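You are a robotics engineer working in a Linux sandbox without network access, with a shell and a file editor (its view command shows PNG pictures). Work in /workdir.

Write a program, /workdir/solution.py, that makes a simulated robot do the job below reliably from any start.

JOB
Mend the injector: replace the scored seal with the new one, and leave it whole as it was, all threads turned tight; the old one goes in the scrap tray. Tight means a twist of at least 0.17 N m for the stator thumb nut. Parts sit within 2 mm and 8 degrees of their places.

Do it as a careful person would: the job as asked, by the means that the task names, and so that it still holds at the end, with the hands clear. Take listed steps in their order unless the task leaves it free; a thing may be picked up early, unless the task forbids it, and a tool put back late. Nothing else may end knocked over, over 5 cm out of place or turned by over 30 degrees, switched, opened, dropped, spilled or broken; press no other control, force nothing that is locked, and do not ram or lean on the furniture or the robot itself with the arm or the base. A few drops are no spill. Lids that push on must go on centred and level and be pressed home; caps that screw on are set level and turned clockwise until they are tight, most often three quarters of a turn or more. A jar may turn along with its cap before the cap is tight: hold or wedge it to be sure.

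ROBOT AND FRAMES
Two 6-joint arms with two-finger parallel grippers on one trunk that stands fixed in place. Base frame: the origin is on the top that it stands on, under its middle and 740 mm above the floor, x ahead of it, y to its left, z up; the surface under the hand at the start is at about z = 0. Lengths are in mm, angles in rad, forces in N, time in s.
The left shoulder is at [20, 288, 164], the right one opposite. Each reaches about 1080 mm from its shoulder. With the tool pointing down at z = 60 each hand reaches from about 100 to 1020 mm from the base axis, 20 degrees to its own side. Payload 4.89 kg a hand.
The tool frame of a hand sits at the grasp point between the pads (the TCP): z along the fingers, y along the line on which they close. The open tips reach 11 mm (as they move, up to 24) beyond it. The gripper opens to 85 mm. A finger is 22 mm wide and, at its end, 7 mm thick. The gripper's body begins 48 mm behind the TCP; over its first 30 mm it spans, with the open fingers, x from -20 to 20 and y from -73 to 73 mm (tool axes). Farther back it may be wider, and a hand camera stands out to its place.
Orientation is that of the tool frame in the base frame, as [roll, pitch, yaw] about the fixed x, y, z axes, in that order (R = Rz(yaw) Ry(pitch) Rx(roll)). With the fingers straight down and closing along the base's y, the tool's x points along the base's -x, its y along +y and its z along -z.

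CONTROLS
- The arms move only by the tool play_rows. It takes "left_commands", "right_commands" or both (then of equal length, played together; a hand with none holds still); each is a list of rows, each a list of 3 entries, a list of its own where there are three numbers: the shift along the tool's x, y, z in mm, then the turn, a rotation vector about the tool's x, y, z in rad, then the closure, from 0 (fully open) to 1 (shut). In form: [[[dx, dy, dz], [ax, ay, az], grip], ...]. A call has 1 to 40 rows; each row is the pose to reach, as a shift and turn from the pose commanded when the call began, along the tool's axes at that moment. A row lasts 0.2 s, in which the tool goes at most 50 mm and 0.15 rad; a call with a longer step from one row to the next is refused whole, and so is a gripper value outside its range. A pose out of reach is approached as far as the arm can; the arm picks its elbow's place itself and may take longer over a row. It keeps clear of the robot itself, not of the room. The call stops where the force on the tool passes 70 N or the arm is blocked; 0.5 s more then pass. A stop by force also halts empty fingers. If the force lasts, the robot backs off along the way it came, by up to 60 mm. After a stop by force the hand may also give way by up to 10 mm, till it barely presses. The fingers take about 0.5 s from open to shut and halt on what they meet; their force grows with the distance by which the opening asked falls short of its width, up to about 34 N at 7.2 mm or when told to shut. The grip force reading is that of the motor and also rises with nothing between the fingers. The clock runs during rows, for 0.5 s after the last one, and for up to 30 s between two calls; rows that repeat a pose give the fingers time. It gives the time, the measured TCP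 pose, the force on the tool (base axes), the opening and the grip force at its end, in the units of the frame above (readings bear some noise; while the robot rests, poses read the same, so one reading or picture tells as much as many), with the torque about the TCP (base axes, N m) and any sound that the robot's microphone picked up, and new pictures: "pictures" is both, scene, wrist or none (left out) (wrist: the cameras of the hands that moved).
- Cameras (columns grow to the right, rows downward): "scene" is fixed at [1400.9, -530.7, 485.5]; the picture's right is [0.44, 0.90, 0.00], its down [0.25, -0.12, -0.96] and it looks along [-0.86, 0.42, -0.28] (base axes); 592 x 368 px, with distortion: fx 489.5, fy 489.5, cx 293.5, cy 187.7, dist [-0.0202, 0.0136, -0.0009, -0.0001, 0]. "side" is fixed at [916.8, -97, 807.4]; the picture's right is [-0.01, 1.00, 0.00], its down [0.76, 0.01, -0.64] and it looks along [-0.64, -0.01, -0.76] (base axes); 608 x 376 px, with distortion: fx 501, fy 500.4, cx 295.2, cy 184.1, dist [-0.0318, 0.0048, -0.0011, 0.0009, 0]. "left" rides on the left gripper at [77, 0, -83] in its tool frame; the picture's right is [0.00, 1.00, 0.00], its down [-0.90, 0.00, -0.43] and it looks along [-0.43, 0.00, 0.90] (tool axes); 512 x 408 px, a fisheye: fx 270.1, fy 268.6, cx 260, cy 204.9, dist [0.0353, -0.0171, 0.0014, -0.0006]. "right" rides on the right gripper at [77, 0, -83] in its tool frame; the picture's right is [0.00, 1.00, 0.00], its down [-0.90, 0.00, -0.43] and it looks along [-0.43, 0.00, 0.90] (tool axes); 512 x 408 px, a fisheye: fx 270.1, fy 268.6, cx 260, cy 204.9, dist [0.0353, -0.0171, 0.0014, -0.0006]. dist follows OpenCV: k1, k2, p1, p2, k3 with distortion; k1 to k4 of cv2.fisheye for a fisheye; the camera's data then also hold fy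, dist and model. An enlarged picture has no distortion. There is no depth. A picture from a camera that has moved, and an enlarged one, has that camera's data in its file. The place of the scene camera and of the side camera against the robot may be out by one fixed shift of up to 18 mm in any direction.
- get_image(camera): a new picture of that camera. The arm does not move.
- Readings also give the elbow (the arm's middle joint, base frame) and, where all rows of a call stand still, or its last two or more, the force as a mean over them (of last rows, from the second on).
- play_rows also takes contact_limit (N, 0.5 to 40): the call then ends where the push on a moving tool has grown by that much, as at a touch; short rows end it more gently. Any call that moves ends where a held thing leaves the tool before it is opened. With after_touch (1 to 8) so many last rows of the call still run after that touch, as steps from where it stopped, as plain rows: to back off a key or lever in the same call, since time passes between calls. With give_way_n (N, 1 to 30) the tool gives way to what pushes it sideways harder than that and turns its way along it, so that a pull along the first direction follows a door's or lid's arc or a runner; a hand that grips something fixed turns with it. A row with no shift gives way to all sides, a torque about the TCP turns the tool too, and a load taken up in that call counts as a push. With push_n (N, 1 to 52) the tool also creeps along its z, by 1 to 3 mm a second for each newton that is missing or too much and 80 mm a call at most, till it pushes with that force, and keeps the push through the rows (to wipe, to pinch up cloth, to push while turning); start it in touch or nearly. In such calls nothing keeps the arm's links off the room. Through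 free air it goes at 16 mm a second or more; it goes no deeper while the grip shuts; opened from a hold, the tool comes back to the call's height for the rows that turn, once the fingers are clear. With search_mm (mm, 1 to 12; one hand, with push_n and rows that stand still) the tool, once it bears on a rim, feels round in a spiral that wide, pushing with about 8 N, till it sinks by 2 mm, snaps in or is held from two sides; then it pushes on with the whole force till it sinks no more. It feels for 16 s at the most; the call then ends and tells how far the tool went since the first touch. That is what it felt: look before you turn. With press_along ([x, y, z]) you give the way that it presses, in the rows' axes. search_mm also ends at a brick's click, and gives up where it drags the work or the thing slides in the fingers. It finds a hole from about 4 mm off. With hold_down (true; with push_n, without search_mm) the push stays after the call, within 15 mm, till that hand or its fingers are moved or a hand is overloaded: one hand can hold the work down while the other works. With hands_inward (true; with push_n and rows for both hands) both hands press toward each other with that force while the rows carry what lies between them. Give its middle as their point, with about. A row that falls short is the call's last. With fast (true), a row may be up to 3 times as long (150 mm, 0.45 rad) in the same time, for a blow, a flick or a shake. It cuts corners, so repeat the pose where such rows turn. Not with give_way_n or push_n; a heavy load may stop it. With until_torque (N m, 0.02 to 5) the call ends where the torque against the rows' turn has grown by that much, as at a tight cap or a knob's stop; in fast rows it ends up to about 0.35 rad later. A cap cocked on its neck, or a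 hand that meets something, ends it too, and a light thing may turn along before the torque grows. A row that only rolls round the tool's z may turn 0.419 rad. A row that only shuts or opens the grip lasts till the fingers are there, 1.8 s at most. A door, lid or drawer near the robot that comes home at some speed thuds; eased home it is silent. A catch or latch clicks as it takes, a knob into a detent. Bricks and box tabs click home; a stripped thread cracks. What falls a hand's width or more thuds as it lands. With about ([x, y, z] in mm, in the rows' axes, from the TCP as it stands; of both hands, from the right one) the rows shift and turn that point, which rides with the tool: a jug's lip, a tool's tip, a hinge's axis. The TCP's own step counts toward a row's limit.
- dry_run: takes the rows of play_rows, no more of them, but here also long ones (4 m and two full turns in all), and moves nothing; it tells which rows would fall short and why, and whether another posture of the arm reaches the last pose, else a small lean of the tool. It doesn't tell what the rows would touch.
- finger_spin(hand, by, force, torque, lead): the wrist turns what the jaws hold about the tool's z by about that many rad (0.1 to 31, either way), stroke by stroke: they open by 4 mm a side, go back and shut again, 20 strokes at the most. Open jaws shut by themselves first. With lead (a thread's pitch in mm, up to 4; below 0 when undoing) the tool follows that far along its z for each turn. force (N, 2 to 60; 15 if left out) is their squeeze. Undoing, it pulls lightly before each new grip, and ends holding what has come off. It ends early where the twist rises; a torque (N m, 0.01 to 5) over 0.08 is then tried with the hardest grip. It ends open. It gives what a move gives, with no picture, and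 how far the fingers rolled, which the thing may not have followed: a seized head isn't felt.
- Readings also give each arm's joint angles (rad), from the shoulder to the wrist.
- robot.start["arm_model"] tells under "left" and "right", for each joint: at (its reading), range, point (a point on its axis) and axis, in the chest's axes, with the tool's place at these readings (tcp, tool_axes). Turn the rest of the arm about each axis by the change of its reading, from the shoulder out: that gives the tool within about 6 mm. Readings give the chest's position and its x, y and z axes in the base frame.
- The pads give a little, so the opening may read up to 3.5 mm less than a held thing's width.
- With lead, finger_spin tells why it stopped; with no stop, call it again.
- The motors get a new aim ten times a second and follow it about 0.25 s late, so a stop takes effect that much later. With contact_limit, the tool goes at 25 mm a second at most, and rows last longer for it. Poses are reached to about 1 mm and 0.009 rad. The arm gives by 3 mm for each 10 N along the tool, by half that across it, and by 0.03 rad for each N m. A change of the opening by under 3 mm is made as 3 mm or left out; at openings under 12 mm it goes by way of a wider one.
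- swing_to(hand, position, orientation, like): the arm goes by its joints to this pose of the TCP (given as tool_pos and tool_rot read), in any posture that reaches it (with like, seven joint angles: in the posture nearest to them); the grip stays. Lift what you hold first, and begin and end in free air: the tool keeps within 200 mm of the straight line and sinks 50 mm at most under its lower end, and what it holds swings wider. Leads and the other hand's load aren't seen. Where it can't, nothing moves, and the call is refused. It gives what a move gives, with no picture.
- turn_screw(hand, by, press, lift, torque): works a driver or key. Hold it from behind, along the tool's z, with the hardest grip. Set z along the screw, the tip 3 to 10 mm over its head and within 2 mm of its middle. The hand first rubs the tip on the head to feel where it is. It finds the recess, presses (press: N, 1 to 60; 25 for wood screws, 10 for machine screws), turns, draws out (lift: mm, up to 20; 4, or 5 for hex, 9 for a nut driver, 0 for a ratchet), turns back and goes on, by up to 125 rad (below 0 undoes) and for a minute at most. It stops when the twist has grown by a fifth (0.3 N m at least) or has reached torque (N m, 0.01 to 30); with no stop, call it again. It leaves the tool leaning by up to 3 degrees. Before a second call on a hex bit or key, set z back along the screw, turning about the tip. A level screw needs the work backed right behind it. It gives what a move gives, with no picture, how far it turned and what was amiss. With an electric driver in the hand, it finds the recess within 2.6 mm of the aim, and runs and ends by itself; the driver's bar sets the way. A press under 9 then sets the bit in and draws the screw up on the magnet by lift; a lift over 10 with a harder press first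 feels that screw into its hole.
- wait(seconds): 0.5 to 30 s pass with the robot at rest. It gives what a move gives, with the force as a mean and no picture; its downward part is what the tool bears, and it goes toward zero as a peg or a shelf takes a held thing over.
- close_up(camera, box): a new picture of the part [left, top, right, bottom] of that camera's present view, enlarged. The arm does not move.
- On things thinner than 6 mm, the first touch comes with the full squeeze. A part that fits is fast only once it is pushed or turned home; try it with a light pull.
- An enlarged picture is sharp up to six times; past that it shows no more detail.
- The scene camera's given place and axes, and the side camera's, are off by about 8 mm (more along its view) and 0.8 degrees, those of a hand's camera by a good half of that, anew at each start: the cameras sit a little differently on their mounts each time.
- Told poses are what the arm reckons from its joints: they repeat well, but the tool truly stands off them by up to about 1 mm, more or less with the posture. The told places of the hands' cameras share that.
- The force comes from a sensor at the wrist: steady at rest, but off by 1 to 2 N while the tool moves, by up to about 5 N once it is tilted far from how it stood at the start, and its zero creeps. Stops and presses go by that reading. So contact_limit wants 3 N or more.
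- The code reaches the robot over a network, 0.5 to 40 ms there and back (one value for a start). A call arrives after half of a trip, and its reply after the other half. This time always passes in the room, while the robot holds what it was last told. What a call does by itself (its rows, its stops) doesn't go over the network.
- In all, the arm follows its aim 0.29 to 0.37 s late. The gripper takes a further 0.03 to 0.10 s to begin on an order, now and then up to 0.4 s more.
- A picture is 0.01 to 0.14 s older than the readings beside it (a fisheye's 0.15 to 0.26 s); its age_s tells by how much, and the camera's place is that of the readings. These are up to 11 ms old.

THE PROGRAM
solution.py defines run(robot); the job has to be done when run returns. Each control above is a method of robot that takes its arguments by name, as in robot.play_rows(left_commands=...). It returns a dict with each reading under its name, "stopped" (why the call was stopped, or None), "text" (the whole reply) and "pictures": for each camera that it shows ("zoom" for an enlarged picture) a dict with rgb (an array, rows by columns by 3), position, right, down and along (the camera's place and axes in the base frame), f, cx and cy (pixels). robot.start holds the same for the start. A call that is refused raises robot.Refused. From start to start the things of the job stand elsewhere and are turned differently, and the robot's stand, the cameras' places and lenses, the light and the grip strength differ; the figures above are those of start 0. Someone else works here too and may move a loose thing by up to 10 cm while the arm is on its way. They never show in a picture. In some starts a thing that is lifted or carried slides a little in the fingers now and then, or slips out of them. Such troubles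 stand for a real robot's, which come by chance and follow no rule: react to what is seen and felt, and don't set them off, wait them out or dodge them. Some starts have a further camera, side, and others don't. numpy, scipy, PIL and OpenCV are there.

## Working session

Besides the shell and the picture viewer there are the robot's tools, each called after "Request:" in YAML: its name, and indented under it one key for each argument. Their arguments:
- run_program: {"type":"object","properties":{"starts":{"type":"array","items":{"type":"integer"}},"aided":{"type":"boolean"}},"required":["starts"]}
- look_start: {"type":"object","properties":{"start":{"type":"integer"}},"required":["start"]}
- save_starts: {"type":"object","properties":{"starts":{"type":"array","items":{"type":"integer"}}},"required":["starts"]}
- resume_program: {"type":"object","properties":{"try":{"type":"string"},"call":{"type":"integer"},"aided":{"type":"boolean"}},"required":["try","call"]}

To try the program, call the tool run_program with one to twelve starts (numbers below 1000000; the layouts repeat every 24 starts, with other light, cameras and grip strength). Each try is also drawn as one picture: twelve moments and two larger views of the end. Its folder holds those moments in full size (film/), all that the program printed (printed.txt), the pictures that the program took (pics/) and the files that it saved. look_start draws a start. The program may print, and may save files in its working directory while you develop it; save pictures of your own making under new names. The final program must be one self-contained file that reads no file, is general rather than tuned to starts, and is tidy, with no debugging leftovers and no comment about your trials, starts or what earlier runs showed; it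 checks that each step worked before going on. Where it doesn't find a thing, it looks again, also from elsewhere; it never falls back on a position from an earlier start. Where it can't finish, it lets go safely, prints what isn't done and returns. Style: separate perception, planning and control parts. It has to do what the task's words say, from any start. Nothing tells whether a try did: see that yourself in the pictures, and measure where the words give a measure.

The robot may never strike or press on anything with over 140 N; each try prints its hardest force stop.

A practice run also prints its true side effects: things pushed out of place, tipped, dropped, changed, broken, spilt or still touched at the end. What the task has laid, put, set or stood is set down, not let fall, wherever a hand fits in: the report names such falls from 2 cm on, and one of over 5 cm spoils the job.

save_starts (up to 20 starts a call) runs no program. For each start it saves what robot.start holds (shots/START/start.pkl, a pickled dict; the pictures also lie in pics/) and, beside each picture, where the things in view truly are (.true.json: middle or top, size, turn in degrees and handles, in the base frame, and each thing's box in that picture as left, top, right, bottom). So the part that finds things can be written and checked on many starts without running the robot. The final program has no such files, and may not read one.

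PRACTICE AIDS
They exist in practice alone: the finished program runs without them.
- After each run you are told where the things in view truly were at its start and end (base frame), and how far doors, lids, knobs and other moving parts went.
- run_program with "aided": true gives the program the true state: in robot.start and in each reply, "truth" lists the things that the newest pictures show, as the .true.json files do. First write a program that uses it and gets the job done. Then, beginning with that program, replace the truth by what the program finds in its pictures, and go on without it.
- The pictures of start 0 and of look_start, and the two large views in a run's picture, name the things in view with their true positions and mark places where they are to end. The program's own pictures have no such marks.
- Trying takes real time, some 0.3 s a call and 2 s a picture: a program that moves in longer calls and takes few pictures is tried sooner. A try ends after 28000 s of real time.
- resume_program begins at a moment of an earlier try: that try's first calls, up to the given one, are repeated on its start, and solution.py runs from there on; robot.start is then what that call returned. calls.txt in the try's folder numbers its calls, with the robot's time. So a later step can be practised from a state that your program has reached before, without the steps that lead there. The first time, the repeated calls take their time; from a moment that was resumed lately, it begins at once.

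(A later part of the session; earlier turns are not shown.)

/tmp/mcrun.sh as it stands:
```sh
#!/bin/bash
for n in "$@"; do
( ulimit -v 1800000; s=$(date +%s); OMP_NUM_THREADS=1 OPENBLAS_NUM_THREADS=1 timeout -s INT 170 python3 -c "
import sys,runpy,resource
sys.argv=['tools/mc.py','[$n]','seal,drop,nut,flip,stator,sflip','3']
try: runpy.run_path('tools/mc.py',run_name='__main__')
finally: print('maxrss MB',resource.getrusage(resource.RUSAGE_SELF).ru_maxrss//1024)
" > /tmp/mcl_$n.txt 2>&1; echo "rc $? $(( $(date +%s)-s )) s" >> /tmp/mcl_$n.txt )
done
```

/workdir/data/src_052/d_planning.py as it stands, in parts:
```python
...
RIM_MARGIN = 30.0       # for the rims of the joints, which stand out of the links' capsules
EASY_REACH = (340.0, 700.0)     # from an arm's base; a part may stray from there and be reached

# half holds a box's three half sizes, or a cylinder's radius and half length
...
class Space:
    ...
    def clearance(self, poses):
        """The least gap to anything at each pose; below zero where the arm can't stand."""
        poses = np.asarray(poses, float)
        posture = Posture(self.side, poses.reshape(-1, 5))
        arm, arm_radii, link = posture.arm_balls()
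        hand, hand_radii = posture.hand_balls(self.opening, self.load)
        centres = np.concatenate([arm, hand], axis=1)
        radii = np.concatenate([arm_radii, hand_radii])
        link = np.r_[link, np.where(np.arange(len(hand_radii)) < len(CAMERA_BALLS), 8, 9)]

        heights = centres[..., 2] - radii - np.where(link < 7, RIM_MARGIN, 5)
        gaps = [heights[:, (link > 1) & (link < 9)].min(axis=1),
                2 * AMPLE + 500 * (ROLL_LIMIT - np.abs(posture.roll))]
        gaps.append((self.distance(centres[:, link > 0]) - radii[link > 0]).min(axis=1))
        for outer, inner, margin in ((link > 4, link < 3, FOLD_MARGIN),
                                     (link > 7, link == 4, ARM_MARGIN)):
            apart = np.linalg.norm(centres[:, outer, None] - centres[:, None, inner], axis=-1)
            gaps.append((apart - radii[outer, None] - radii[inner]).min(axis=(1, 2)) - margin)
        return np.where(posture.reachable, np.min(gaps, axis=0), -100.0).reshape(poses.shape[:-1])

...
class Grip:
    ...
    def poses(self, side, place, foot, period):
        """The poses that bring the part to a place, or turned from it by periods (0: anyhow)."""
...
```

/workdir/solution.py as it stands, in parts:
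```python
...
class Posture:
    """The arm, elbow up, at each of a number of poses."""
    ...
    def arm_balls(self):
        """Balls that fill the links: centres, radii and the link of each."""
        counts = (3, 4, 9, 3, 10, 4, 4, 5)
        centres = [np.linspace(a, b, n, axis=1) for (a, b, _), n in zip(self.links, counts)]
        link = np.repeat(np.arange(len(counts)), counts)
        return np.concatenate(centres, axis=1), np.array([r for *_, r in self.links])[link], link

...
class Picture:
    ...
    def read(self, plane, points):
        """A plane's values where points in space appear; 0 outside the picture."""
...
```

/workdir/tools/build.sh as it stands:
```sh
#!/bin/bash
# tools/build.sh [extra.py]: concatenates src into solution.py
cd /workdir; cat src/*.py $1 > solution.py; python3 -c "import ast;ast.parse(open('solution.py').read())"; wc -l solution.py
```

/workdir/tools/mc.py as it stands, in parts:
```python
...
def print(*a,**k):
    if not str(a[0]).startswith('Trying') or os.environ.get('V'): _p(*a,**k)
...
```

```bash
cd /workdir && grep -n "class Posture" -A75 src/a_model.py; cat tools/lint.py | head -40; cat tools/summ.py; cat tools/keep.py; ls; ls runs | tail -5
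```

```text
139:class Posture:
140-    """The arm, elbow up, at each of a number of poses."""
141-
142-    def __init__(self, side, poses):
143-        poses = np.atleast_2d(poses)
144-        self.tcp, self.axes = poses[:, :3], tool_axes(poses)
145-        base, fingers = ARM_BASE[side], self.axes[..., 2]
146-        wrist = self.tcp - TOOL_LENGTH * fingers
147-        heading = heading_of(side, wrist)
148-        ahead = at_height(bearing(heading), 0.0)
149-        link = np.cross(fingers, np.cross(UP, ahead))
150-        off_axis = np.linalg.norm(link, axis=-1)
151-        link /= off_axis[:, None] + 1e-9
152-        bend = wrist - WRIST_LINK * link
153-        out, rise = np.sum((bend - base) * ahead, axis=-1), bend[:, 2] - base[2]
154-        span = np.hypot(out, rise)
155-        spread = (UPPER_ARM ** 2 + span ** 2 - FOREARM ** 2) / (2 * UPPER_ARM * span)
156-        slope = (np.arctan2(rise, out) + np.arccos(np.clip(spread, -1, 1)))[:, None]
157-        elbow = base + UPPER_ARM * (np.cos(slope) * ahead + np.sin(slope) * UP)
158-
159-        roll = np.arctan2(-np.sum(link * self.axes[..., 1], -1),
160-                          -np.sum(link * self.axes[..., 0], -1))
161-        wound = poses[:, 3] - heading - np.pi
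162-        self.roll = wound + wrap(roll - wound)
163-        fore = np.arctan2((bend - elbow)[:, 2], np.sum((bend - elbow) * ahead, axis=-1))
164-        self.stance = np.stack([heading, slope[:, 0], fore, wound, poses[:, 4]], axis=-1)
165-        self.reachable = ((span > 130) & (span < 800) & (off_axis > 0.3) & (slope[:, 0] < 2.7)
166-                          & (np.linalg.norm((wrist - base)[:, :2], axis=-1) > 175))
167-
168-        aside = SIDES[side] * np.cross(UP, ahead)
169-        shoulder = np.broadcast_to(base, elbow.shape)
170-        self.links = [  # as capsules: one end, the other end, radius
171-            (shoulder - 130 * UP, shoulder + 20 * UP, 66),
172-            (shoulder + 38 * aside, shoulder + 158 * aside, 60),
173-            (shoulder + 138 * aside, elbow + 138 * aside, 50),
174-            (elbow + 147 * aside, elbow + 27 * aside, 55),
175-            (elbow + 7 * aside, bend - 127 * aside, 40),
176-            (bend - 147 * aside, bend, 42),
177-            (bend - 10 * link, wrist + 10 * link, 42),
178-            (wrist - 20 * fingers, self.tcp - 88 * fingers, 40)]
179-
180-    def arm_balls(self):
181-        """Balls that fill the links: centres, radii and the link of each."""
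182-        counts = (3, 4, 9, 3, 10, 4, 4, 5)
183-        centres = [np.linspace(a, b, n, axis=1) for (a, b, _), n in zip(self.links, counts)]
184-        link = np.repeat(np.arange(len(counts)), counts)
185-        return np.concatenate(centres, axis=1), np.array([r for *_, r in self.links])[link], link
186-
187-    def hand_balls(self, opening, load=()):
188-        """Balls that fill the hand, its camera first, and a load: centres and radii."""
189-        finger = [(0, opening / 2 + 6, -10, 13), (0, opening / 2 + 14, -32, 17),
190-                  (0, 0.3 * opening + 28, -60, 21)]
191-        finger += itertools.product(np.linspace(-PAD_HALF_WIDTH, PAD_HALF_WIDTH, 5),
192-                                    opening / 2 + np.linspace(0, PAD_THICKNESS, 3),
193-                                    (FINGER_REACH, 8), (0,))
194-        fingers = [(x, way * y, z, radius) for x, y, z, radius in finger for way in (-1, 1)]
195-        balls = np.array([*CAMERA_BALLS, *BOX_BALLS, *fingers, *load], float)
196-        return self.tcp[:, None] + balls[:, :3] @ self.axes.transpose(0, 2, 1), balls[:, 3]
197-
198-
import sys,dis,builtins,re,ast;sys.path.insert(0,'tools')
from ld import src
s=src();g={};c=compile(s,'sol','exec');exec(c,g)
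used=set()
def walk(c):
    for i in dis.get_instructions(c):
        if i.opname in('LOAD_GLOBAL','LOAD_NAME'):
            used.add(i.argval)
            if i.argval not in g and not hasattr(builtins,i.argval): print('undefined',i.argval,'in',c.co_name)
    for k in c.co_consts:
        if hasattr(k,'co_code'): walk(k)
walk(c)
print('unused globals',[k for k in g if k not in used and not k.startswith('__') and k!='run'])
t=ast.parse(s);attrs={n.attr for n in ast.walk(t) if isinstance(n,ast.Attribute) and isinstance(n.ctx,ast.Load)}
defs={f.name for k in ast.walk(t) if isinstance(k,ast.ClassDef) for f in k.body if isinstance(f,ast.FunctionDef)}|{n.attr for n in ast.walk(t) if isinstance(n,ast.Attribute) and isinstance(n.ctx,ast.Store)}
print('unused members',[d for d in defs if d not in attrs and not d.startswith('__')])
print('unknown members',{n.attr for n in ast.walk(t) if isinstance(n,ast.Attribute) and ast.unparse(n.value).split('.')[-1] in('self','hand','kind','part','grip','nut','seal') and n.attr not in defs})
for i,l in enumerate(s.split('\n')):
    if len(l)>100: print('long',i+1,l)
import pickle,json,glob,sys
import numpy as np
for i in sorted(int(p.split('/')[1]) for p in glob.glob('shots/*')):
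    s=pickle.load(open(f'shots/{i}/start.pkl','rb'))
    th={}
    vis={}
    for f in glob.glob(f'shots/{i}/pics/*.true.json'):
        for t in json.load(open(f))['things']:
            c=t.get('centre',t.get('top'))
            th[(t['name'],tuple(c))]=t
            vis.setdefault((t['name'],tuple(c)),[]).append(f.split('_')[-1][:2])
    print('==',i,list(s['pictures']),s['left_tool_pos'],s['right_tool_pos'],s['chest position'],s['left_tool_rot'],s['right_tool_rot'])
    for k in sorted(th):
        t=th[k]
        if k[0] in('scrap',):continue
        print('   ',k[0],k[1],t['size'],t['yaw'],t.get('foot_top_z'),vis[k])
"pictures of non-dev runs kept in data/keep/pN"
import sys;sys.path.insert(0,'/workdir/tools')
from ld import *
def kshot(s,name):
    f=glob.glob(f'/workdir/data/keep/p{s}/{name:03d}_*.png')[0];d=json.load(open(f[:-4]+'.json'))
    d={k:(np.array(v) if k in('position','right','down','along') else v) for k,v in d.items()};d['rgb']=cv2.imread(f)[...,::-1].copy();return d
def knames(s,pat): return sorted(int(os.path.basename(f).split('_')[0]) for f in glob.glob(f'/workdir/data/keep/p{s}/*_{pat}.png'))
_C={}
def kcal(g,s,side,inj):
    if s not in _C:
        table=g['Picture'](kshot(s,knames(s,side)[1])).table;S=[]
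        for n in knames(s,'zoom')[1:5]:
            p=g['Picture'](kshot(s,n),np.zeros(6),table);S.append((p,g['measure'](p,g['INJECTOR_MARKS'],np.array([*inj[:2],np.radians(inj[2])]),0.,24,free=True)[0]))
        _C[s]=g['calibrate'](S,g['INJECTOR_MARKS'],0.)[0],table
    return _C[s]
K={128:('left',(268,-105,-80)),131:('right',(174,180,-124)),132:('right',(189,170,-127)),137:('left',(245,-137,-58))}
def kpic(g,s,n): return g['Picture'](kshot(s,n),*kcal(g,s,*K[s]))
data
dev.py
exp.py
pics
probe.py
probe2.py
probe3.py
probe4.py
probe5.py
probe6.py
probe7.py
probe8.py
runs
shots
solution.py
src
start0
tools
view
053_start158
053_start159
053_start160
053_start161
054_start156
```

```bash
cd /workdir && python3 - <<'E'
p='src/d_planning.py';s=open(p).read()
a='''        poses = np.asarray(poses, float)
        posture = Posture(self.side, poses.reshape(-1, 5))
        arm, arm_radii, link = posture.arm_balls()
'''
b='''        poses = np.asarray(poses, float)
        rows = poses.reshape(-1, 5)
        gaps = [self._least_gaps(Posture(self.side, batch))
                for batch in np.array_split(rows, len(rows) // BATCH + 1)]
        return np.concatenate(gaps).reshape(poses.shape[:-1])

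    def _least_gaps(self, posture):
        arm, arm_radii, link = posture.arm_balls()
'''
assert s.count(a)==1;s=s.replace(a,b)
a='-100.0).reshape(poses.shape[:-1])';assert s.count(a)==1;s=s.replace(a,'-100.0)')
a='a part may stray from there and be reached\n';assert s.count(a)==1
s=s.replace(a,a+'BATCH = 200             # poses checked at a time, which bounds the memory needed\n')
open(p,'w').write(s)
E
tools/build.sh; python3 tools/lint.py; diff solution.py data/sol_052.py
cat > /tmp/eq.py <<'E'
import numpy as np,time
A={};exec(open('/workdir/data/sol_052.py').read(),A)
B={};exec(open('/workdir/solution.py').read(),B)
rng=np.random.default_rng(0)
for shape in [(),(1,),(2,),(199,),(200,),(201,),(5,77),(5,800)]:
    P=rng.uniform([100,-300,10,-3,0],[700,300,300,6,.8],(*shape,5));out=[]
    for G in(A,B):
        sp=G['Space']('left',G['bench_solids'](np.array([250,-100,1.]),np.array([400,100,.3]),np.array([500,-200,2.])),40)
        t=time.process_time();out.append((sp.clearance(P),time.process_time()-t))
    print(shape,type(out[0][0]).__name__,type(out[1][0]).__name__,out[0][0].shape==out[1][0].shape,np.abs(out[0][0]-out[1][0]).max(),'%.3f %.3f'%(out[0][1],out[1][1]))
E
OMP_NUM_THREADS=1 python3 /tmp/eq.py
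/tmp/mcrun.sh 36 38 40 & /tmp/mcrun.sh 42 44 46; wait; tail -n 25 /tmp/mcl_*.txt | cut -c1-460
```

```text
2123 solution.py
unused globals []
unused members []
unknown members {'STEP'}
752d751
< BATCH = 200             # poses checked at a time, which bounds the memory needed
848,853c847
<         rows = poses.reshape(-1, 5)
<         gaps = [self._least_gaps(Posture(self.side, batch))
<                 for batch in np.array_split(rows, len(rows) // BATCH + 1)]
<         return np.concatenate(gaps).reshape(poses.shape[:-1])
< 
<     def _least_gaps(self, posture):
---
>         posture = Posture(self.side, poses.reshape(-1, 5))
868c862
<         return np.where(posture.reachable, np.min(gaps, axis=0), -100.0)
---
>         return np.where(posture.reachable, np.min(gaps, axis=0), -100.0).reshape(poses.shape[:-1])
() ndarray ndarray True 0.0 0.001 0.001
(1,) ndarray ndarray True 0.0 0.001 0.001
(2,) ndarray ndarray True 0.0 0.001 0.001
(199,) ndarray ndarray True 0.0 0.036 0.022
(200,) ndarray ndarray True 0.0 0.024 0.021
(201,) ndarray ndarray True 0.0 0.020 0.021
(5, 77) ndarray ndarray True 0.0 0.051 0.042
(5, 800) ndarray ndarray True 0.0 0.690 0.405
==> /tmp/mcl_36.txt <==
[(('drop', 'help'), 0), (('drop', 'looks'), 8), (('drop', 'ok'), 3), (('flip', 'help'), 0), (('flip', 'looks'), 9), (('flip', 'ok'), 3), (('nut', 'help'), 0), (('nut', 'looks'), 4), (('nut', 'ok'), 3), (('seal', 'help'), 0), (('seal', 'looks'), 3), (('seal', 'ok'), 3), (('sflip', 'help'), 1), (('sflip', 'looks'), 6), (('sflip', 'ok'), 3), (('stator', 'help'), 0), (('stator', 'looks'), 3), (('stator', 'ok'), 3)]
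maxrss MB 157
rc 0 89 s

==> /tmp/mcl_38.txt <==
[(('drop', 'help'), 0), (('drop', 'looks'), 7), (('drop', 'ok'), 3), (('flip', 'help'), 0), (('flip', 'looks'), 9), (('flip', 'ok'), 3), (('nut', 'help'), 0), (('nut', 'looks'), 5), (('nut', 'ok'), 3), (('seal', 'help'), 0), (('seal', 'looks'), 3), (('seal', 'ok'), 3), (('sflip', 'help'), 0), (('sflip', 'looks'), 6), (('sflip', 'ok'), 3), (('stator', 'help'), 0), (('stator', 'looks'), 3), (('stator', 'ok'), 3)]
maxrss MB 157
rc 0 60 s

==> /tmp/mcl_40.txt <==
[(('drop', 'help'), 0), (('drop', 'looks'), 8), (('drop', 'ok'), 3), (('flip', 'help'), 0), (('flip', 'looks'), 9), (('flip', 'ok'), 3), (('nut', 'help'), 0), (('nut', 'looks'), 4), (('nut', 'ok'), 3), (('seal', 'help'), 0), (('seal', 'looks'), 3), (('seal', 'ok'), 3), (('sflip', 'help'), 0), (('sflip', 'looks'), 6), (('sflip', 'ok'), 3), (('stator', 'help'), 0), (('stator', 'looks'), 3), (('stator', 'ok'), 3)]
maxrss MB 161
rc 0 57 s

==> /tmp/mcl_42.txt <==
[(('drop', 'help'), 0), (('drop', 'looks'), 7), (('drop', 'ok'), 3), (('flip', 'help'), 0), (('flip', 'looks'), 9), (('flip', 'ok'), 3), (('nut', 'help'), 0), (('nut', 'looks'), 5), (('nut', 'ok'), 3), (('seal', 'help'), 0), (('seal', 'looks'), 3), (('seal', 'ok'), 3), (('sflip', 'help'), 0), (('sflip', 'looks'), 6), (('sflip', 'ok'), 3), (('stator', 'help'), 0), (('stator', 'looks'), 3), (('stator', 'ok'), 3)]
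maxrss MB 158
rc 0 59 s

==> /tmp/mcl_44.txt <==
[(('drop', 'help'), 0), (('drop', 'looks'), 8), (('drop', 'ok'), 3), (('flip', 'help'), 0), (('flip', 'looks'), 9), (('flip', 'ok'), 3), (('nut', 'help'), 0), (('nut', 'looks'), 4), (('nut', 'ok'), 3), (('seal', 'help'), 0), (('seal', 'looks'), 3), (('seal', 'ok'), 3), (('sflip', 'help'), 0), (('sflip', 'looks'), 6), (('sflip', 'ok'), 3), (('stator', 'help'), 0), (('stator', 'looks'), 3), (('stator', 'ok'), 3)]
maxrss MB 157
rc 0 49 s

==> /tmp/mcl_46.txt <==
[(('drop', 'help'), 0), (('drop', 'looks'), 9), (('drop', 'ok'), 3), (('flip', 'help'), 0), (('flip', 'looks'), 9), (('flip', 'ok'), 3), (('nut', 'help'), 0), (('nut', 'looks'), 4), (('nut', 'ok'), 3), (('seal', 'help'), 0), (('seal', 'looks'), 3), (('seal', 'ok'), 3), (('sflip', 'help'), 0), (('sflip', 'looks'), 6), (('sflip', 'ok'), 3), (('stator', 'help'), 0), (('stator', 'looks'), 3), (('stator', 'ok'), 3)]
maxrss MB 161
rc 0 59 s
```

```bash
cd /workdir && cp solution.py data/sol_055.py && cp -r src data/src_055 && cat > probe9.py <<'E'


_run = run


def run(robot):
    import resource, traceback

    class Watch:
        peak = 0

        def __getattr__(self, name):
            now = resource.getrusage(resource.RUSAGE_SELF).ru_maxrss // 1024
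            if now > Watch.peak + 15:
                Watch.peak = now
                print("RSS", now, name, "<".join(f.name for f in traceback.extract_stack()[::-1][1:7]))
            return getattr(robot, name)
    _run(Watch())
    print("RSS end", resource.getrusage(resource.RUSAGE_SELF).ru_maxrss // 1024, resource.getrlimit(resource.RLIMIT_AS))
E
tools/build.sh probe9.py; tail -30 data/sol_055.py
```

```text
2142 solution.py
                                step=PUSH_STEP, torque=torque)
            withstood = withstood + 1 if stopped and yaw - hand.aim[3] < 0.12 else 0
            if withstood == 2:
                return True
        return False

    def stand_clear(self):
        """Leaves the hand empty and well above the work."""
        self.let_go()
        for height in (300.0, 260.0, 220.0):
            pose = raised(self.hand.aim, height)
            if self.space().shaft(self.hand.aim, height) > 0 and self.hand.can_reach([pose]):
                return self.hand.move(pose)


def run(robot):
    job = Job(robot)
    steps = list(job.steps())
    try:
        while steps:
            _, step, arguments = steps[0]
            job.attempt(step, arguments)
            steps.pop(0)
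        print("The injector is mended, and the old seal is in the scrap tray.")
    except (Mishap, robot.Refused) as trouble:
        print(f"Giving up: {trouble}. Not done: {'; '.join(name for name, *_ in steps)}.")
    try:
        job.stand_clear()
    except (Mishap, robot.Refused) as trouble:
        print(f"The hand isn't clear: {trouble}.")
```

Request:
run_program:
  starts: [138,142,145,132]

```text
start 138: the program ran to its end; ended at 889 s after 429 calls; force stops 0; side effects: none; picture: runs/055_start138/film.png
truly, at the start (base frame, mm): new seal middle [210.0, 168.0, 4.0], turned 124.0 degrees; valve stator middle [156.0, 20.0, 81.0], turned 80.0 degrees; stator thumb nut middle [126.0, 25.0, 99.0], turned 80.0 degrees; stator thumb nut middle [166.0, -8.0, 99.0], turned 80.0 degrees; stator thumb nut middle [175.0, 43.0, 99.0], turned 80.0 degrees; scrap top [129.0, -198.0, 4.0], turned 80.0 degrees
truly, at the end (base frame, mm): new seal middle [156.0, 20.0, 71.0], turned 80.0 degrees; valve stator middle [155.0, 21.0, 81.0], turned 80.0 degrees; stator thumb nut middle [126.0, 26.0, 99.0], turned -118.0 degrees; stator thumb nut middle [166.0, -8.0, 99.0], turned 55.0 degrees; stator thumb nut middle [175.0, 44.0, 99.0], turned -120.0 degrees; scored seal middle [126.0, -202.0, 8.0], turned 9.0 degrees; scrap top [129.0, -198.0, 4.0], turned 80.0 degrees; injector body middle [155.0, 21.0, 49.0], turned 80.0 degrees; scrap tray middle [129.0, -198.0, 13.0], turned 80.0 degrees; leaflet middle [-173.0, 44.0, 133.0], turned 85.0 degrees
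RSS 100 start __init__<__init__<run<run<<module><_run_code
RSS 127 get_image wide_view<survey<attempt<run<run<<module>
RSS 160 play_rows _play<_follow<move<make_room<assign_job<survey
RSS 317 dry_run can_reach<travel<look_at<calibrate_camera<attempt<run
Trying again: the second nut isn't between the fingers.
The injector is mended, and the old seal is in the scrap tray.
RSS end 317 (-1, -1)

start 142: the program ran to its end; ended at 890 s after 423 calls; force stops 0; side effects: none; picture: runs/055_start142/film.png
truly, at the start (base frame, mm): new seal middle [46.0, 171.0, 4.0], turned -163.0 degrees; valve stator middle [137.0, 17.0, 81.0], turned 103.0 degrees; stator thumb nut middle [107.0, 10.0, 99.0], turned 103.0 degrees; stator thumb nut middle [157.0, -5.0, 99.0], turned 103.0 degrees; stator thumb nut middle [146.0, 45.0, 99.0], turned 103.0 degrees; scrap top [195.0, -196.0, 4.0], turned 103.0 degrees
truly, at the end (base frame, mm): new seal middle [136.0, 17.0, 71.0], turned -17.0 degrees; valve stator middle [136.0, 16.0, 81.0], turned 103.0 degrees; stator thumb nut middle [107.0, 10.0, 99.0], turned -127.0 degrees; stator thumb nut middle [157.0, -5.0, 99.0], turned -105.0 degrees; stator thumb nut middle [145.0, 45.0, 99.0], turned -112.0 degrees; scored seal middle [199.0, -199.0, 8.0], turned -80.0 degrees; scrap top [195.0, -196.0, 4.0], turned 103.0 degrees; injector body middle [137.0, 17.0, 49.0], turned 103.0 degrees; scrap tray middle [195.0, -196.0, 13.0], turned 103.0 degrees; leaflet middle [-204.0, -55.0, 133.0], turned 97.0 degrees
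RSS 99 start __init__<__init__<run<run<<module><_run_code
RSS 127 get_image wide_view<survey<attempt<run<run<<module>
RSS 160 play_rows _play<_follow<move<make_room<assign_job<survey
RSS 318 dry_run can_reach<travel<look_at<calibrate_camera<attempt<run
Trying again: the new seal has slid in the fingers.
Trying again: the new seal isn't between the fingers.
The injector is mended, and the old seal is in the scrap tray.
RSS end 318 (-1, -1)

start 145: the program ran to its end; ended at 816 s after 378 calls; force stops 0; side effects: none; picture: runs/055_start145/film.png
truly, at the start (base frame, mm): new seal middle [46.0, 156.0, 4.0], turned 132.0 degrees; valve stator middle [119.0, 44.0, 81.0], turned 98.0 degrees; stator thumb nut middle [89.0, 40.0, 99.0], turned 98.0 degrees; stator thumb nut middle [138.0, 21.0, 99.0], turned 98.0 degrees; stator thumb nut middle [130.0, 72.0, 99.0], turned 98.0 degrees; scrap top [160.0, -172.0, 4.0], turned 98.0 degrees
truly, at the end (base frame, mm): new seal middle [119.0, 45.0, 71.0], turned 98.0 degrees; valve stator middle [120.0, 45.0, 81.0], turned 98.0 degrees; stator thumb nut middle [89.0, 40.0, 99.0], turned -120.0 degrees; stator thumb nut middle [138.0, 21.0, 99.0], turned -115.0 degrees; stator thumb nut middle [130.0, 72.0, 99.0], turned -110.0 degrees; scored seal middle [162.0, -168.0, 8.0], turned -83.0 degrees; scrap top [160.0, -172.0, 4.0], turned 98.0 degrees; injector body middle [119.0, 44.0, 49.0], turned 98.0 degrees; leaflet middle [-163.0, 31.0, 133.0], turned 98.0 degrees; scrap tray middle [160.0, -172.0, 13.0], turned 98.0 degrees
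RSS 100 start __init__<__init__<run<run<<module><_run_code
RSS 127 get_image wide_view<survey<attempt<run<run<<module>
RSS 160 play_rows _play<_follow<move<make_room<assign_job<survey
RSS 318 dry_run can_reach<travel<look_at<calibrate_camera<attempt<run
The injector is mended, and the old seal is in the scrap tray.
RSS end 318 (-1, -1)

start 132: the program ran to its end; ended at 833 s after 374 calls; force stops 0; side effects: none; picture: runs/055_start132/film.png
truly, at the start (base frame, mm): new seal middle [52.0, 154.0, 4.0], turned 98.0 degrees; valve stator middle [189.0, 170.0, 81.0], turned -127.0 degrees; stator thumb nut middle [213.0, 152.0, 99.0], turned -127.0 degrees; stator thumb nut middle [193.0, 200.0, 99.0], turned -127.0 degrees; stator thumb nut middle [162.0, 158.0, 99.0], turned -127.0 degrees; scrap top [313.0, 352.0, 4.0], turned -127.0 degrees; scrap tray middle [313.0, 352.0, 13.0], turned -127.0 degrees
truly, at the end (base frame, mm): new seal middle [189.0, 170.0, 71.0], turned 113.0 degrees; valve stator middle [189.0, 170.0, 81.0], turned -128.0 degrees; stator thumb nut middle [213.0, 152.0, 99.0], turned -1.0 degrees; stator thumb nut middle [193.0, 199.0, 99.0], turned 25.0 degrees; stator thumb nut middle [162.0, 158.0, 99.0], turned 31.0 degrees; scored seal middle [317.0, 353.0, 8.0], turned -168.0 degrees; scrap top [313.0, 352.0, 4.0], turned -127.0 degrees; injector body middle [189.0, 170.0, 49.0], turned -127.0 degrees; leaflet middle [464.0, 78.0, 133.0], turned -125.0 degrees; scrap tray middle [313.0, 352.0, 13.0], turned -127.0 degrees
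RSS 99 start __init__<__init__<run<run<<module><_run_code
RSS 127 get_image wide_view<survey<attempt<run<run<<module>
RSS 160 play_rows _play<_follow<move<make_room<assign_job<survey
RSS 317 dry_run can_reach<travel<look_at<calibrate_camera<attempt<run
The injector is mended, and the old seal is in the scrap tray.
RSS end 317 (-1, -1)
```

```bash
cd /workdir && tools/build.sh && md5sum solution.py data/sol_055.py && python3 tools/lint.py; df -h /workdir | tail -1
```

```text
2123 solution.py
67fb644c003ca90288a76d399eaf31c2  solution.py
67fb644c003ca90288a76d399eaf31c2  data/sol_055.py
unused globals []
unused members []
unknown members {'STEP'}
/dev/vda        252G  8.9G   73G  11% /
```

Request:
run_program:
  starts: [162,163,164,165,166,167,168,169,170,171,172,173]

```text
start 162: the program ran to its end; ended at 835 s after 385 calls; force stops 0; side effects: none; picture: runs/056_start162/film.png
truly, at the start (base frame, mm): new seal middle [210.0, 168.0, 4.0], turned 124.0 degrees; valve stator middle [156.0, 20.0, 81.0], turned 80.0 degrees; stator thumb nut middle [126.0, 25.0, 99.0], turned 80.0 degrees; stator thumb nut middle [166.0, -8.0, 99.0], turned 80.0 degrees; stator thumb nut middle [175.0, 43.0, 99.0], turned 80.0 degrees; scrap top [129.0, -198.0, 4.0], turned 80.0 degrees
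truly, at the end (base frame, mm): new seal middle [156.0, 20.0, 71.0], turned 80.0 degrees; valve stator middle [155.0, 20.0, 81.0], turned 80.0 degrees; stator thumb nut middle [126.0, 25.0, 99.0], turned -112.0 degrees; stator thumb nut middle [166.0, -8.0, 99.0], turned -134.0 degrees; stator thumb nut middle [175.0, 43.0, 99.0], turned -112.0 degrees; scored seal middle [126.0, -203.0, 8.0], turned 25.0 degrees; scrap top [129.0, -198.0, 4.0], turned 80.0 degrees; injector body middle [156.0, 20.0, 49.0], turned 80.0 degrees; scrap tray middle [129.0, -198.0, 13.0], turned 80.0 degrees; leaflet middle [-173.0, 44.0, 133.0], turned 85.0 degrees
Trying again: the left hand didn't get there: stopped in row 8 (left hand): the held thing left the tool; the commanded pose is now the measured one.
The injector is mended, and the old seal is in the scrap tray.

start 163: the program ran to its end; ended at 815 s after 381 calls; force stops 0; side effects: none; picture: runs/056_start163/film.png
truly, at the start (base frame, mm): new seal middle [8.0, 194.0, 4.0], turned 31.0 degrees; valve stator middle [164.0, 184.0, 81.0], turned -123.0 degrees; stator thumb nut middle [189.0, 168.0, 99.0], turned -123.0 degrees; stator thumb nut middle [165.0, 214.0, 99.0], turned -123.0 degrees; stator thumb nut middle [137.0, 170.0, 99.0], turned -123.0 degrees; scrap top [275.0, 374.0, 4.0], turned -123.0 degrees; leaflet middle [445.0, 89.0, 133.0], turned -137.0 degrees; scrap tray middle [275.0, 374.0, 13.0], turned -123.0 degrees; amber bottle middle [709.0, 308.0, 50.0], turned -132.0 degrees
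truly, at the end (base frame, mm): new seal middle [164.0, 184.0, 71.0], turned -3.0 degrees; valve stator middle [164.0, 185.0, 81.0], turned -123.0 degrees; stator thumb nut middle [189.0, 168.0, 99.0], turned 41.0 degrees; stator thumb nut middle [165.0, 214.0, 99.0], turned 37.0 degrees; stator thumb nut middle [137.0, 170.0, 99.0], turned 58.0 degrees; scored seal middle [270.0, 373.0, 8.0], turned -124.0 degrees; scrap top [275.0, 374.0, 4.0], turned -123.0 degrees; injector body middle [164.0, 184.0, 49.0], turned -123.0 degrees; leaflet middle [445.0, 89.0, 133.0], turned -137.0 degrees; scrap tray middle [275.0, 374.0, 13.0], turned -123.0 degrees
Trying again: the right hand didn't get there: stopped in row 3 (right hand): the held thing left the tool; the commanded pose is now the measured one.
The injector is mended, and the old seal is in the scrap tray.

start 164: the program ran to its end; ended at 799 s after 373 calls; force stops 0; side effects: none; picture: runs/056_start164/film.png
truly, at the start (base frame, mm): new seal middle [397.0, -155.0, 4.0], turned -135.0 degrees; valve stator middle [279.0, -123.0, 81.0], turned -84.0 degrees; stator thumb nut middle [309.0, -119.0, 99.0], turned -84.0 degrees; stator thumb nut middle [261.0, -98.0, 99.0], turned -84.0 degrees; stator thumb nut middle [267.0, -150.0, 99.0], turned -84.0 degrees; scrap top [246.0, 95.0, 4.0], turned -84.0 degrees; leaflet middle [617.0, 7.0, 133.0], turned -88.0 degrees; lint free wipes box middle [714.0, -529.0, 35.0], turned -77.0 degrees; amber bottle middle [624.0, 316.0, 50.0], turned -93.0 degrees
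truly, at the end (base frame, mm): new seal middle [278.0, -123.0, 71.0], turned -84.0 degrees; valve stator middle [278.0, -123.0, 81.0], turned -84.0 degrees; stator thumb nut middle [308.0, -120.0, 99.0], turned 72.0 degrees; stator thumb nut middle [261.0, -99.0, 99.0], turned 47.0 degrees; stator thumb nut middle [266.0, -150.0, 99.0], turned 65.0 degrees; scored seal middle [250.0, 91.0, 8.0], turned 96.0 degrees; scrap top [246.0, 95.0, 4.0], turned -84.0 degrees; injector body middle [278.0, -123.0, 49.0], turned -84.0 degrees; scrap tray middle [246.0, 95.0, 13.0], turned -84.0 degrees; leaflet middle [617.0, 7.0, 133.0], turned -88.0 degrees
The injector is mended, and the old seal is in the scrap tray.

start 165: the program ran to its end; ended at 994 s after 455 calls; force stops 0; side effects: none; picture: runs/056_start165/film.png
truly, at the start (base frame, mm): new seal middle [260.0, -291.0, 4.0], turned 0.0 degrees; valve stator middle [267.0, -130.0, 81.0], turned -85.0 degrees; stator thumb nut middle [296.0, -127.0, 99.0], turned -85.0 degrees; stator thumb nut middle [249.0, -105.0, 99.0], turned -85.0 degrees; stator thumb nut middle [254.0, -157.0, 99.0], turned -85.0 degrees; scrap top [237.0, 88.0, 4.0], turned -85.0 degrees; leaflet middle [547.0, -219.0, 133.0], turned -99.0 degrees; injector body middle [267.0, -130.0, 49.0], turned -85.0 degrees; scrap tray middle [237.0, 88.0, 13.0], turned -85.0 degrees
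truly, at the end (base frame, mm): new seal middle [266.0, -130.0, 71.0], turned -85.0 degrees; valve stator middle [266.0, -130.0, 81.0], turned -84.0 degrees; stator thumb nut middle [296.0, -127.0, 99.0], turned 70.0 degrees; stator thumb nut middle [249.0, -105.0, 99.0], turned 133.0 degrees; stator thumb nut middle [254.0, -157.0, 99.0], turned 70.0 degrees; scored seal middle [234.0, 85.0, 8.0], turned -83.0 degrees; scrap top [237.0, 88.0, 4.0], turned -85.0 degrees; injector body middle [266.0, -130.0, 49.0], turned -85.0 degrees; leaflet middle [547.0, -219.0, 133.0], turned -99.0 degrees; scrap tray middle [237.0, 88.0, 13.0], turned -85.0 degrees
Trying again: the second nut isn't between the fingers.
The injector is mended, and the old seal is in the scrap tray.

start 166: the program ran to its end; ended at 804 s after 368 calls; force stops 0; side effects: none; picture: runs/056_start166/film.png
truly, at the start (base frame, mm): new seal middle [47.0, 171.0, 4.0], turned -163.0 degrees; valve stator middle [137.0, 17.0, 81.0], turned 103.0 degrees; stator thumb nut middle [107.0, 10.0, 99.0], turned 103.0 degrees; stator thumb nut middle [157.0, -5.0, 99.0], turned 103.0 degrees; stator thumb nut middle [146.0, 45.0, 99.0], turned 103.0 degrees; scrap top [195.0, -196.0, 4.0], turned 103.0 degrees
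truly, at the end (base frame, mm): new seal middle [136.0, 16.0, 71.0], turned -137.0 degrees; valve stator middle [136.0, 16.0, 81.0], turned 103.0 degrees; stator thumb nut middle [107.0, 10.0, 99.0], turned -125.0 degrees; stator thumb nut middle [157.0, -6.0, 99.0], turned -106.0 degrees; stator thumb nut middle [145.0, 45.0, 99.0], turned -102.0 degrees; scored seal middle [199.0, -199.0, 8.0], turned -46.0 degrees; scrap top [195.0, -196.0, 4.0], turned 103.0 degrees; injector body middle [136.0, 16.0, 49.0], turned 103.0 degrees; scrap tray middle [195.0, -196.0, 13.0], turned 103.0 degrees; leaflet middle [-204.0, -55.0, 133.0], turned 97.0 degrees
The injector is mended, and the old seal is in the scrap tray.

start 167: the program ran to its end; ended at 802 s after 370 calls; force stops 0; side effects: none; picture: runs/056_start167/film.png
truly, at the start (base frame, mm): new seal middle [81.0, -124.0, 4.0], turned -112.0 degrees; valve stator middle [221.0, -124.0, 81.0], turned -59.0 degrees; stator thumb nut middle [247.0, -108.0, 99.0], turned -59.0 degrees; stator thumb nut middle [195.0, -109.0, 99.0], turned -59.0 degrees; stator thumb nut middle [222.0, -154.0, 99.0], turned -59.0 degrees; scrap top [98.0, 59.0, 4.0], turned -59.0 degrees; leaflet middle [409.0, -58.0, 133.0], turned -63.0 degrees; injector body middle [221.0, -124.0, 49.0], turned -59.0 degrees
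truly, at the end (base frame, mm): new seal middle [222.0, -124.0, 71.0], turned -59.0 degrees; valve stator middle [222.0, -124.0, 81.0], turned -60.0 degrees; stator thumb nut middle [248.0, -109.0, 99.0], turned 76.0 degrees; stator thumb nut middle [196.0, -109.0, 99.0], turned 16.0 degrees; stator thumb nut middle [222.0, -154.0, 99.0], turned 73.0 degrees; scored seal middle [103.0, 55.0, 8.0], turned -109.0 degrees; scrap top [98.0, 59.0, 4.0], turned -59.0 degrees; injector body middle [222.0, -124.0, 49.0], turned -59.0 degrees; leaflet middle [409.0, -58.0, 133.0], turned -63.0 degrees; scrap tray middle [98.0, 59.0, 13.0], turned -59.0 degrees
The injector is mended, and the old seal is in the scrap tray.

start 168: the program ran to its end; ended at 903 s after 445 calls; force stops 0; side effects: none; picture: runs/056_start168/film.png
truly, at the start (base frame, mm): new seal middle [217.0, 36.0, 4.0], turned 21.0 degrees; valve stator middle [317.0, -105.0, 81.0], turned 142.0 degrees; stator thumb nut middle [299.0, -128.0, 99.0], turned 142.0 degrees; stator thumb nut middle [347.0, -109.0, 99.0], turned 142.0 degrees; stator thumb nut middle [306.0, -77.0, 99.0], turned 142.0 degrees; scrap top [497.0, -231.0, 4.0], turned 142.0 degrees; leaflet middle [242.0, -275.0, 133.0], turned 131.0 degrees; scrap tray middle [497.0, -231.0, 13.0], turned 142.0 degrees; injector body middle [317.0, -105.0, 49.0], turned 142.0 degrees
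truly, at the end (base frame, mm): new seal middle [317.0, -104.0, 71.0], turned 22.0 degrees; valve stator middle [317.0, -104.0, 81.0], turned 142.0 degrees; stator thumb nut middle [298.0, -128.0, 99.0], turned -54.0 degrees; stator thumb nut middle [347.0, -108.0, 99.0], turned -96.0 degrees; stator thumb nut middle [306.0, -77.0, 99.0], turned -59.0 degrees; scored seal middle [500.0, -237.0, 8.0], turned 100.0 degrees; scrap top [497.0, -231.0, 4.0], turned 142.0 degrees; injector body middle [317.0, -104.0, 49.0], turned 142.0 degrees; leaflet middle [242.0, -275.0, 133.0], turned 131.0 degrees; scrap tray middle [497.0, -231.0, 13.0], turned 142.0 degrees
Trying again: the second nut isn't between the fingers.
The injector is mended, and the old seal is in the scrap tray.

start 169: the program ran to its end; ended at 806 s after 372 calls; force stops 0; side effects: none; picture: runs/056_start169/film.png
truly, at the start (base frame, mm): new seal middle [46.0, 156.0, 4.0], turned 132.0 degrees; valve stator middle [119.0, 44.0, 81.0], turned 98.0 degrees; stator thumb nut middle [89.0, 40.0, 99.0], turned 98.0 degrees; stator thumb nut middle [138.0, 21.0, 99.0], turned 98.0 degrees; stator thumb nut middle [130.0, 72.0, 99.0], turned 98.0 degrees; scrap top [160.0, -172.0, 4.0], turned 98.0 degrees
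truly, at the end (base frame, mm): new seal middle [119.0, 45.0, 71.0], turned 98.0 degrees; valve stator middle [119.0, 45.0, 81.0], turned 98.0 degrees; stator thumb nut middle [89.0, 40.0, 99.0], turned -120.0 degrees; stator thumb nut middle [137.0, 21.0, 99.0], turned -114.0 degrees; stator thumb nut middle [130.0, 72.0, 99.0], turned -107.0 degrees; scored seal middle [164.0, -170.0, 8.0], turned -85.0 degrees; scrap top [160.0, -172.0, 4.0], turned 98.0 degrees; injector body middle [119.0, 44.0, 49.0], turned 98.0 degrees; leaflet middle [-163.0, 31.0, 133.0], turned 98.0 degrees; scrap tray middle [160.0, -172.0, 13.0], turned 98.0 degrees
The injector is mended, and the old seal is in the scrap tray.

start 170: the program ran to its end; ended at 838 s after 374 calls; force stops 0; side effects: none; picture: runs/056_start170/film.png
truly, at the start (base frame, mm): new seal middle [156.0, -247.0, 4.0], turned 120.0 degrees; valve stator middle [168.0, -128.0, 81.0], turned -89.0 degrees; stator thumb nut middle [198.0, -127.0, 99.0], turned -89.0 degrees; stator thumb nut middle [153.0, -102.0, 99.0], turned -89.0 degrees; stator thumb nut middle [154.0, -154.0, 99.0], turned -89.0 degrees; scrap top [154.0, 92.0, 4.0], turned -89.0 degrees; leaflet middle [397.0, -215.0, 133.0], turned -83.0 degrees; lint free wipes box middle [568.0, -569.0, 35.0], turned -82.0 degrees; injector body middle [168.0, -128.0, 49.0], turned -89.0 degrees; amber bottle middle [564.0, -854.0, 88.0], turned -8.0 degrees
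truly, at the end (base frame, mm): new seal middle [168.0, -128.0, 71.0], turned 32.0 degrees; valve stator middle [168.0, -128.0, 81.0], turned -89.0 degrees; stator thumb nut middle [198.0, -127.0, 99.0], turned 66.0 degrees; stator thumb nut middle [153.0, -102.0, 99.0], turned 58.0 degrees; stator thumb nut middle [154.0, -154.0, 99.0], turned 58.0 degrees; scored seal middle [150.0, 88.0, 8.0], turned -136.0 degrees; scrap top [154.0, 92.0, 4.0], turned -89.0 degrees; injector body middle [168.0, -128.0, 49.0], turned -89.0 degrees; leaflet middle [397.0, -215.0, 133.0], turned -83.0 degrees; scrap tray middle [154.0, 92.0, 13.0], turned -89.0 degrees
The injector is mended, and the old seal is in the scrap tray.

start 171: the program ran to its end; ended at 834 s after 403 calls; force stops 0; side effects: none; picture: runs/056_start171/film.png
truly, at the start (base frame, mm): new seal middle [275.0, -210.0, 4.0], turned -161.0 degrees; valve stator middle [177.0, -44.0, 81.0], turned -58.0 degrees; stator thumb nut middle [202.0, -28.0, 99.0], turned -58.0 degrees; stator thumb nut middle [150.0, -30.0, 99.0], turned -58.0 degrees; stator thumb nut middle [178.0, -74.0, 99.0], turned -58.0 degrees; scrap top [52.0, 137.0, 4.0], turned -58.0 degrees; leaflet middle [506.0, 39.0, 133.0], turned -43.0 degrees; chemical jar middle [782.0, -545.0, 43.0], turned 39.0 degrees; lint free wipes box middle [746.0, -221.0, 35.0], turned -51.0 degrees; amber bottle middle [887.0, -468.0, 88.0], turned 23.0 degrees
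truly, at the end (base frame, mm): new seal middle [177.0, -44.0, 71.0], turned -179.0 degrees; valve stator middle [176.0, -45.0, 81.0], turned -58.0 degrees; stator thumb nut middle [202.0, -28.0, 99.0], turned 114.0 degrees; stator thumb nut middle [150.0, -30.0, 99.0], turned 104.0 degrees; stator thumb nut middle [177.0, -74.0, 99.0], turned 105.0 degrees; scored seal middle [52.0, 134.0, 8.0], turned -114.0 degrees; scrap top [52.0, 137.0, 4.0], turned -58.0 degrees; injector body middle [177.0, -44.0, 49.0], turned -58.0 degrees; scrap tray middle [52.0, 137.0, 13.0], turned -58.0 degrees; leaflet middle [506.0, 39.0, 133.0], turned -43.0 degrees
Trying again: the stator has slid in the fingers.
The injector is mended, and the old seal is in the scrap tray.

start 172: the program ran to its end; ended at 814 s after 367 calls; force stops 0; side effects: none; picture: runs/056_start172/film.png
truly, at the start (base frame, mm): new seal middle [178.0, 211.0, 4.0], turned -123.0 degrees; valve stator middle [85.0, 135.0, 81.0], turned 96.0 degrees; stator thumb nut middle [55.0, 132.0, 99.0], turned 96.0 degrees; stator thumb nut middle [103.0, 111.0, 99.0], turned 96.0 degrees; stator thumb nut middle [97.0, 163.0, 99.0], turned 96.0 degrees; scrap top [118.0, -82.0, 4.0], turned 96.0 degrees
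truly, at the end (base frame, mm): new seal middle [85.0, 136.0, 71.0], turned -144.0 degrees; valve stator middle [85.0, 135.0, 81.0], turned 96.0 degrees; stator thumb nut middle [55.0, 132.0, 99.0], turned -116.0 degrees; stator thumb nut middle [103.0, 111.0, 99.0], turned -110.0 degrees; stator thumb nut middle [97.0, 163.0, 99.0], turned -117.0 degrees; scored seal middle [120.0, -78.0, 8.0], turned -81.0 degrees; scrap top [118.0, -82.0, 4.0], turned 96.0 degrees; injector body middle [85.0, 135.0, 49.0], turned 96.0 degrees; leaflet middle [-190.0, 222.0, 133.0], turned 94.0 degrees; scrap tray middle [118.0, -82.0, 13.0], turned 96.0 degrees
The injector is mended, and the old seal is in the scrap tray.

start 173: the program ran to its end; ended at 863 s after 396 calls; force stops 0; side effects: none; picture: runs/056_start173/film.png
truly, at the start (base frame, mm): new seal middle [375.0, 110.0, 4.0], turned -176.0 degrees; valve stator middle [339.0, -60.0, 81.0], turned 123.0 degrees; stator thumb nut middle [314.0, -76.0, 99.0], turned 123.0 degrees; stator thumb nut middle [366.0, -73.0, 99.0], turned 123.0 degrees; stator thumb nut middle [337.0, -30.0, 99.0], turned 123.0 degrees; scrap top [468.0, -238.0, 4.0], turned 123.0 degrees; leaflet middle [151.0, -244.0, 133.0], turned 127.0 degrees; injector body middle [339.0, -60.0, 49.0], turned 123.0 degrees; scrap tray middle [468.0, -238.0, 13.0], turned 123.0 degrees
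truly, at the end (base frame, mm): new seal middle [339.0, -60.0, 71.0], turned -117.0 degrees; valve stator middle [339.0, -60.0, 81.0], turned 124.0 degrees; stator thumb nut middle [314.0, -76.0, 99.0], turned -75.0 degrees; stator thumb nut middle [366.0, -73.0, 99.0], turned -82.0 degrees; stator thumb nut middle [337.0, -30.0, 99.0], turned -68.0 degrees; scored seal middle [469.0, -244.0, 8.0], turned 81.0 degrees; scrap top [468.0, -238.0, 4.0], turned 123.0 degrees; injector body middle [339.0, -60.0, 49.0], turned 123.0 degrees; leaflet middle [151.0, -244.0, 133.0], turned 127.0 degrees; scrap tray middle [468.0, -238.0, 13.0], turned 123.0 degrees
Trying again: the new seal has slid in the fingers.
The injector is mended, and the old seal is in the scrap tray.
```

```bash
cd /workdir && cat probe8.py; ls runs/056_start165; for s in 162 163 164 165 166 167 168 169 170 171 172 173; do echo == $s; grep -n -i -E "thud|left the tool|crack|sound" runs/056_start$s/calls.txt | cut -c1-260 | head -5; done; tail -22 runs/056_start165/calls.txt | cut -c1-240
```

```text
def run(robot):
    robot.start["pictures"] = {s: robot.get_image(camera=s)["pictures"][s] for s in SIDES}
    hand = min([Hand(robot, s) for s in SIDES], key=lambda h: h.pose[2]); hand.jaws(34.0)
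    def nuts():
        t = robot.get_image(camera=hand.side)["truth"]
        return [x for x in (t if isinstance(t, list) else t["things"]) if 'nut' in x['name']]
    for n in nuts():
        xy = np.array(n['centre'][:2])
        angle = lambda: [m['yaw'] - n['yaw'] for m in nuts() if np.linalg.norm(np.array(m['centre'][:2]) - xy) < 8]
        mid = middle_yaw(hand.side, xy); yaw = mid + wrap(np.radians(n['yaw'] + 15) - mid, TURN / 12)
        hand.move(np.r_[xy, 190, yaw, 0]); hand.settle(np.r_[xy, 142, yaw, 0]); hand.feel(126.5, 8.0)
        for thr in (0.17, 0.22, 0.27):
            hand.wind(("jaws", 34.0), ("roll", yaw))
            trip = hand.wind(("jaws", 14.0), ("roll", yaw - 0.3), step=0.01, torque=thr)
            print('nut', xy, 'torque', thr, 'reached' if trip else 'NOT reached', 'nut turned by', angle())
        hand.jaws(34.0); hand.move(np.r_[xy, 190, yaw, 0])
calls.txt
film
film.png
pics
printed.txt
solution.py
== 162
== 163
== 164
== 165
== 166
== 167
== 168
== 169
== 170
== 171
== 172
== 173
434 941.2 s play_rows
435 945.3 s play_rows
436 950.9 s play_rows
437 955.8 s play_rows
438 961.0 s play_rows
439 968.1 s play_rows
440 969.6 s play_rows
441 976.6 s play_rows
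442 978.2 s play_rows
443 979.8 s play_rows
444 981.3 s play_rows
445 983.0 s play_rows
446 984.1 s play_rows
447 985.6 s play_rows
448 985.7 s dry_run
449 987.0 s play_rows
450 988.4 s play_rows
451 988.4 s close_up
452 989.8 s play_rows
453 991.5 s play_rows
454 991.6 s dry_run
455 993.5 s play_rows
```

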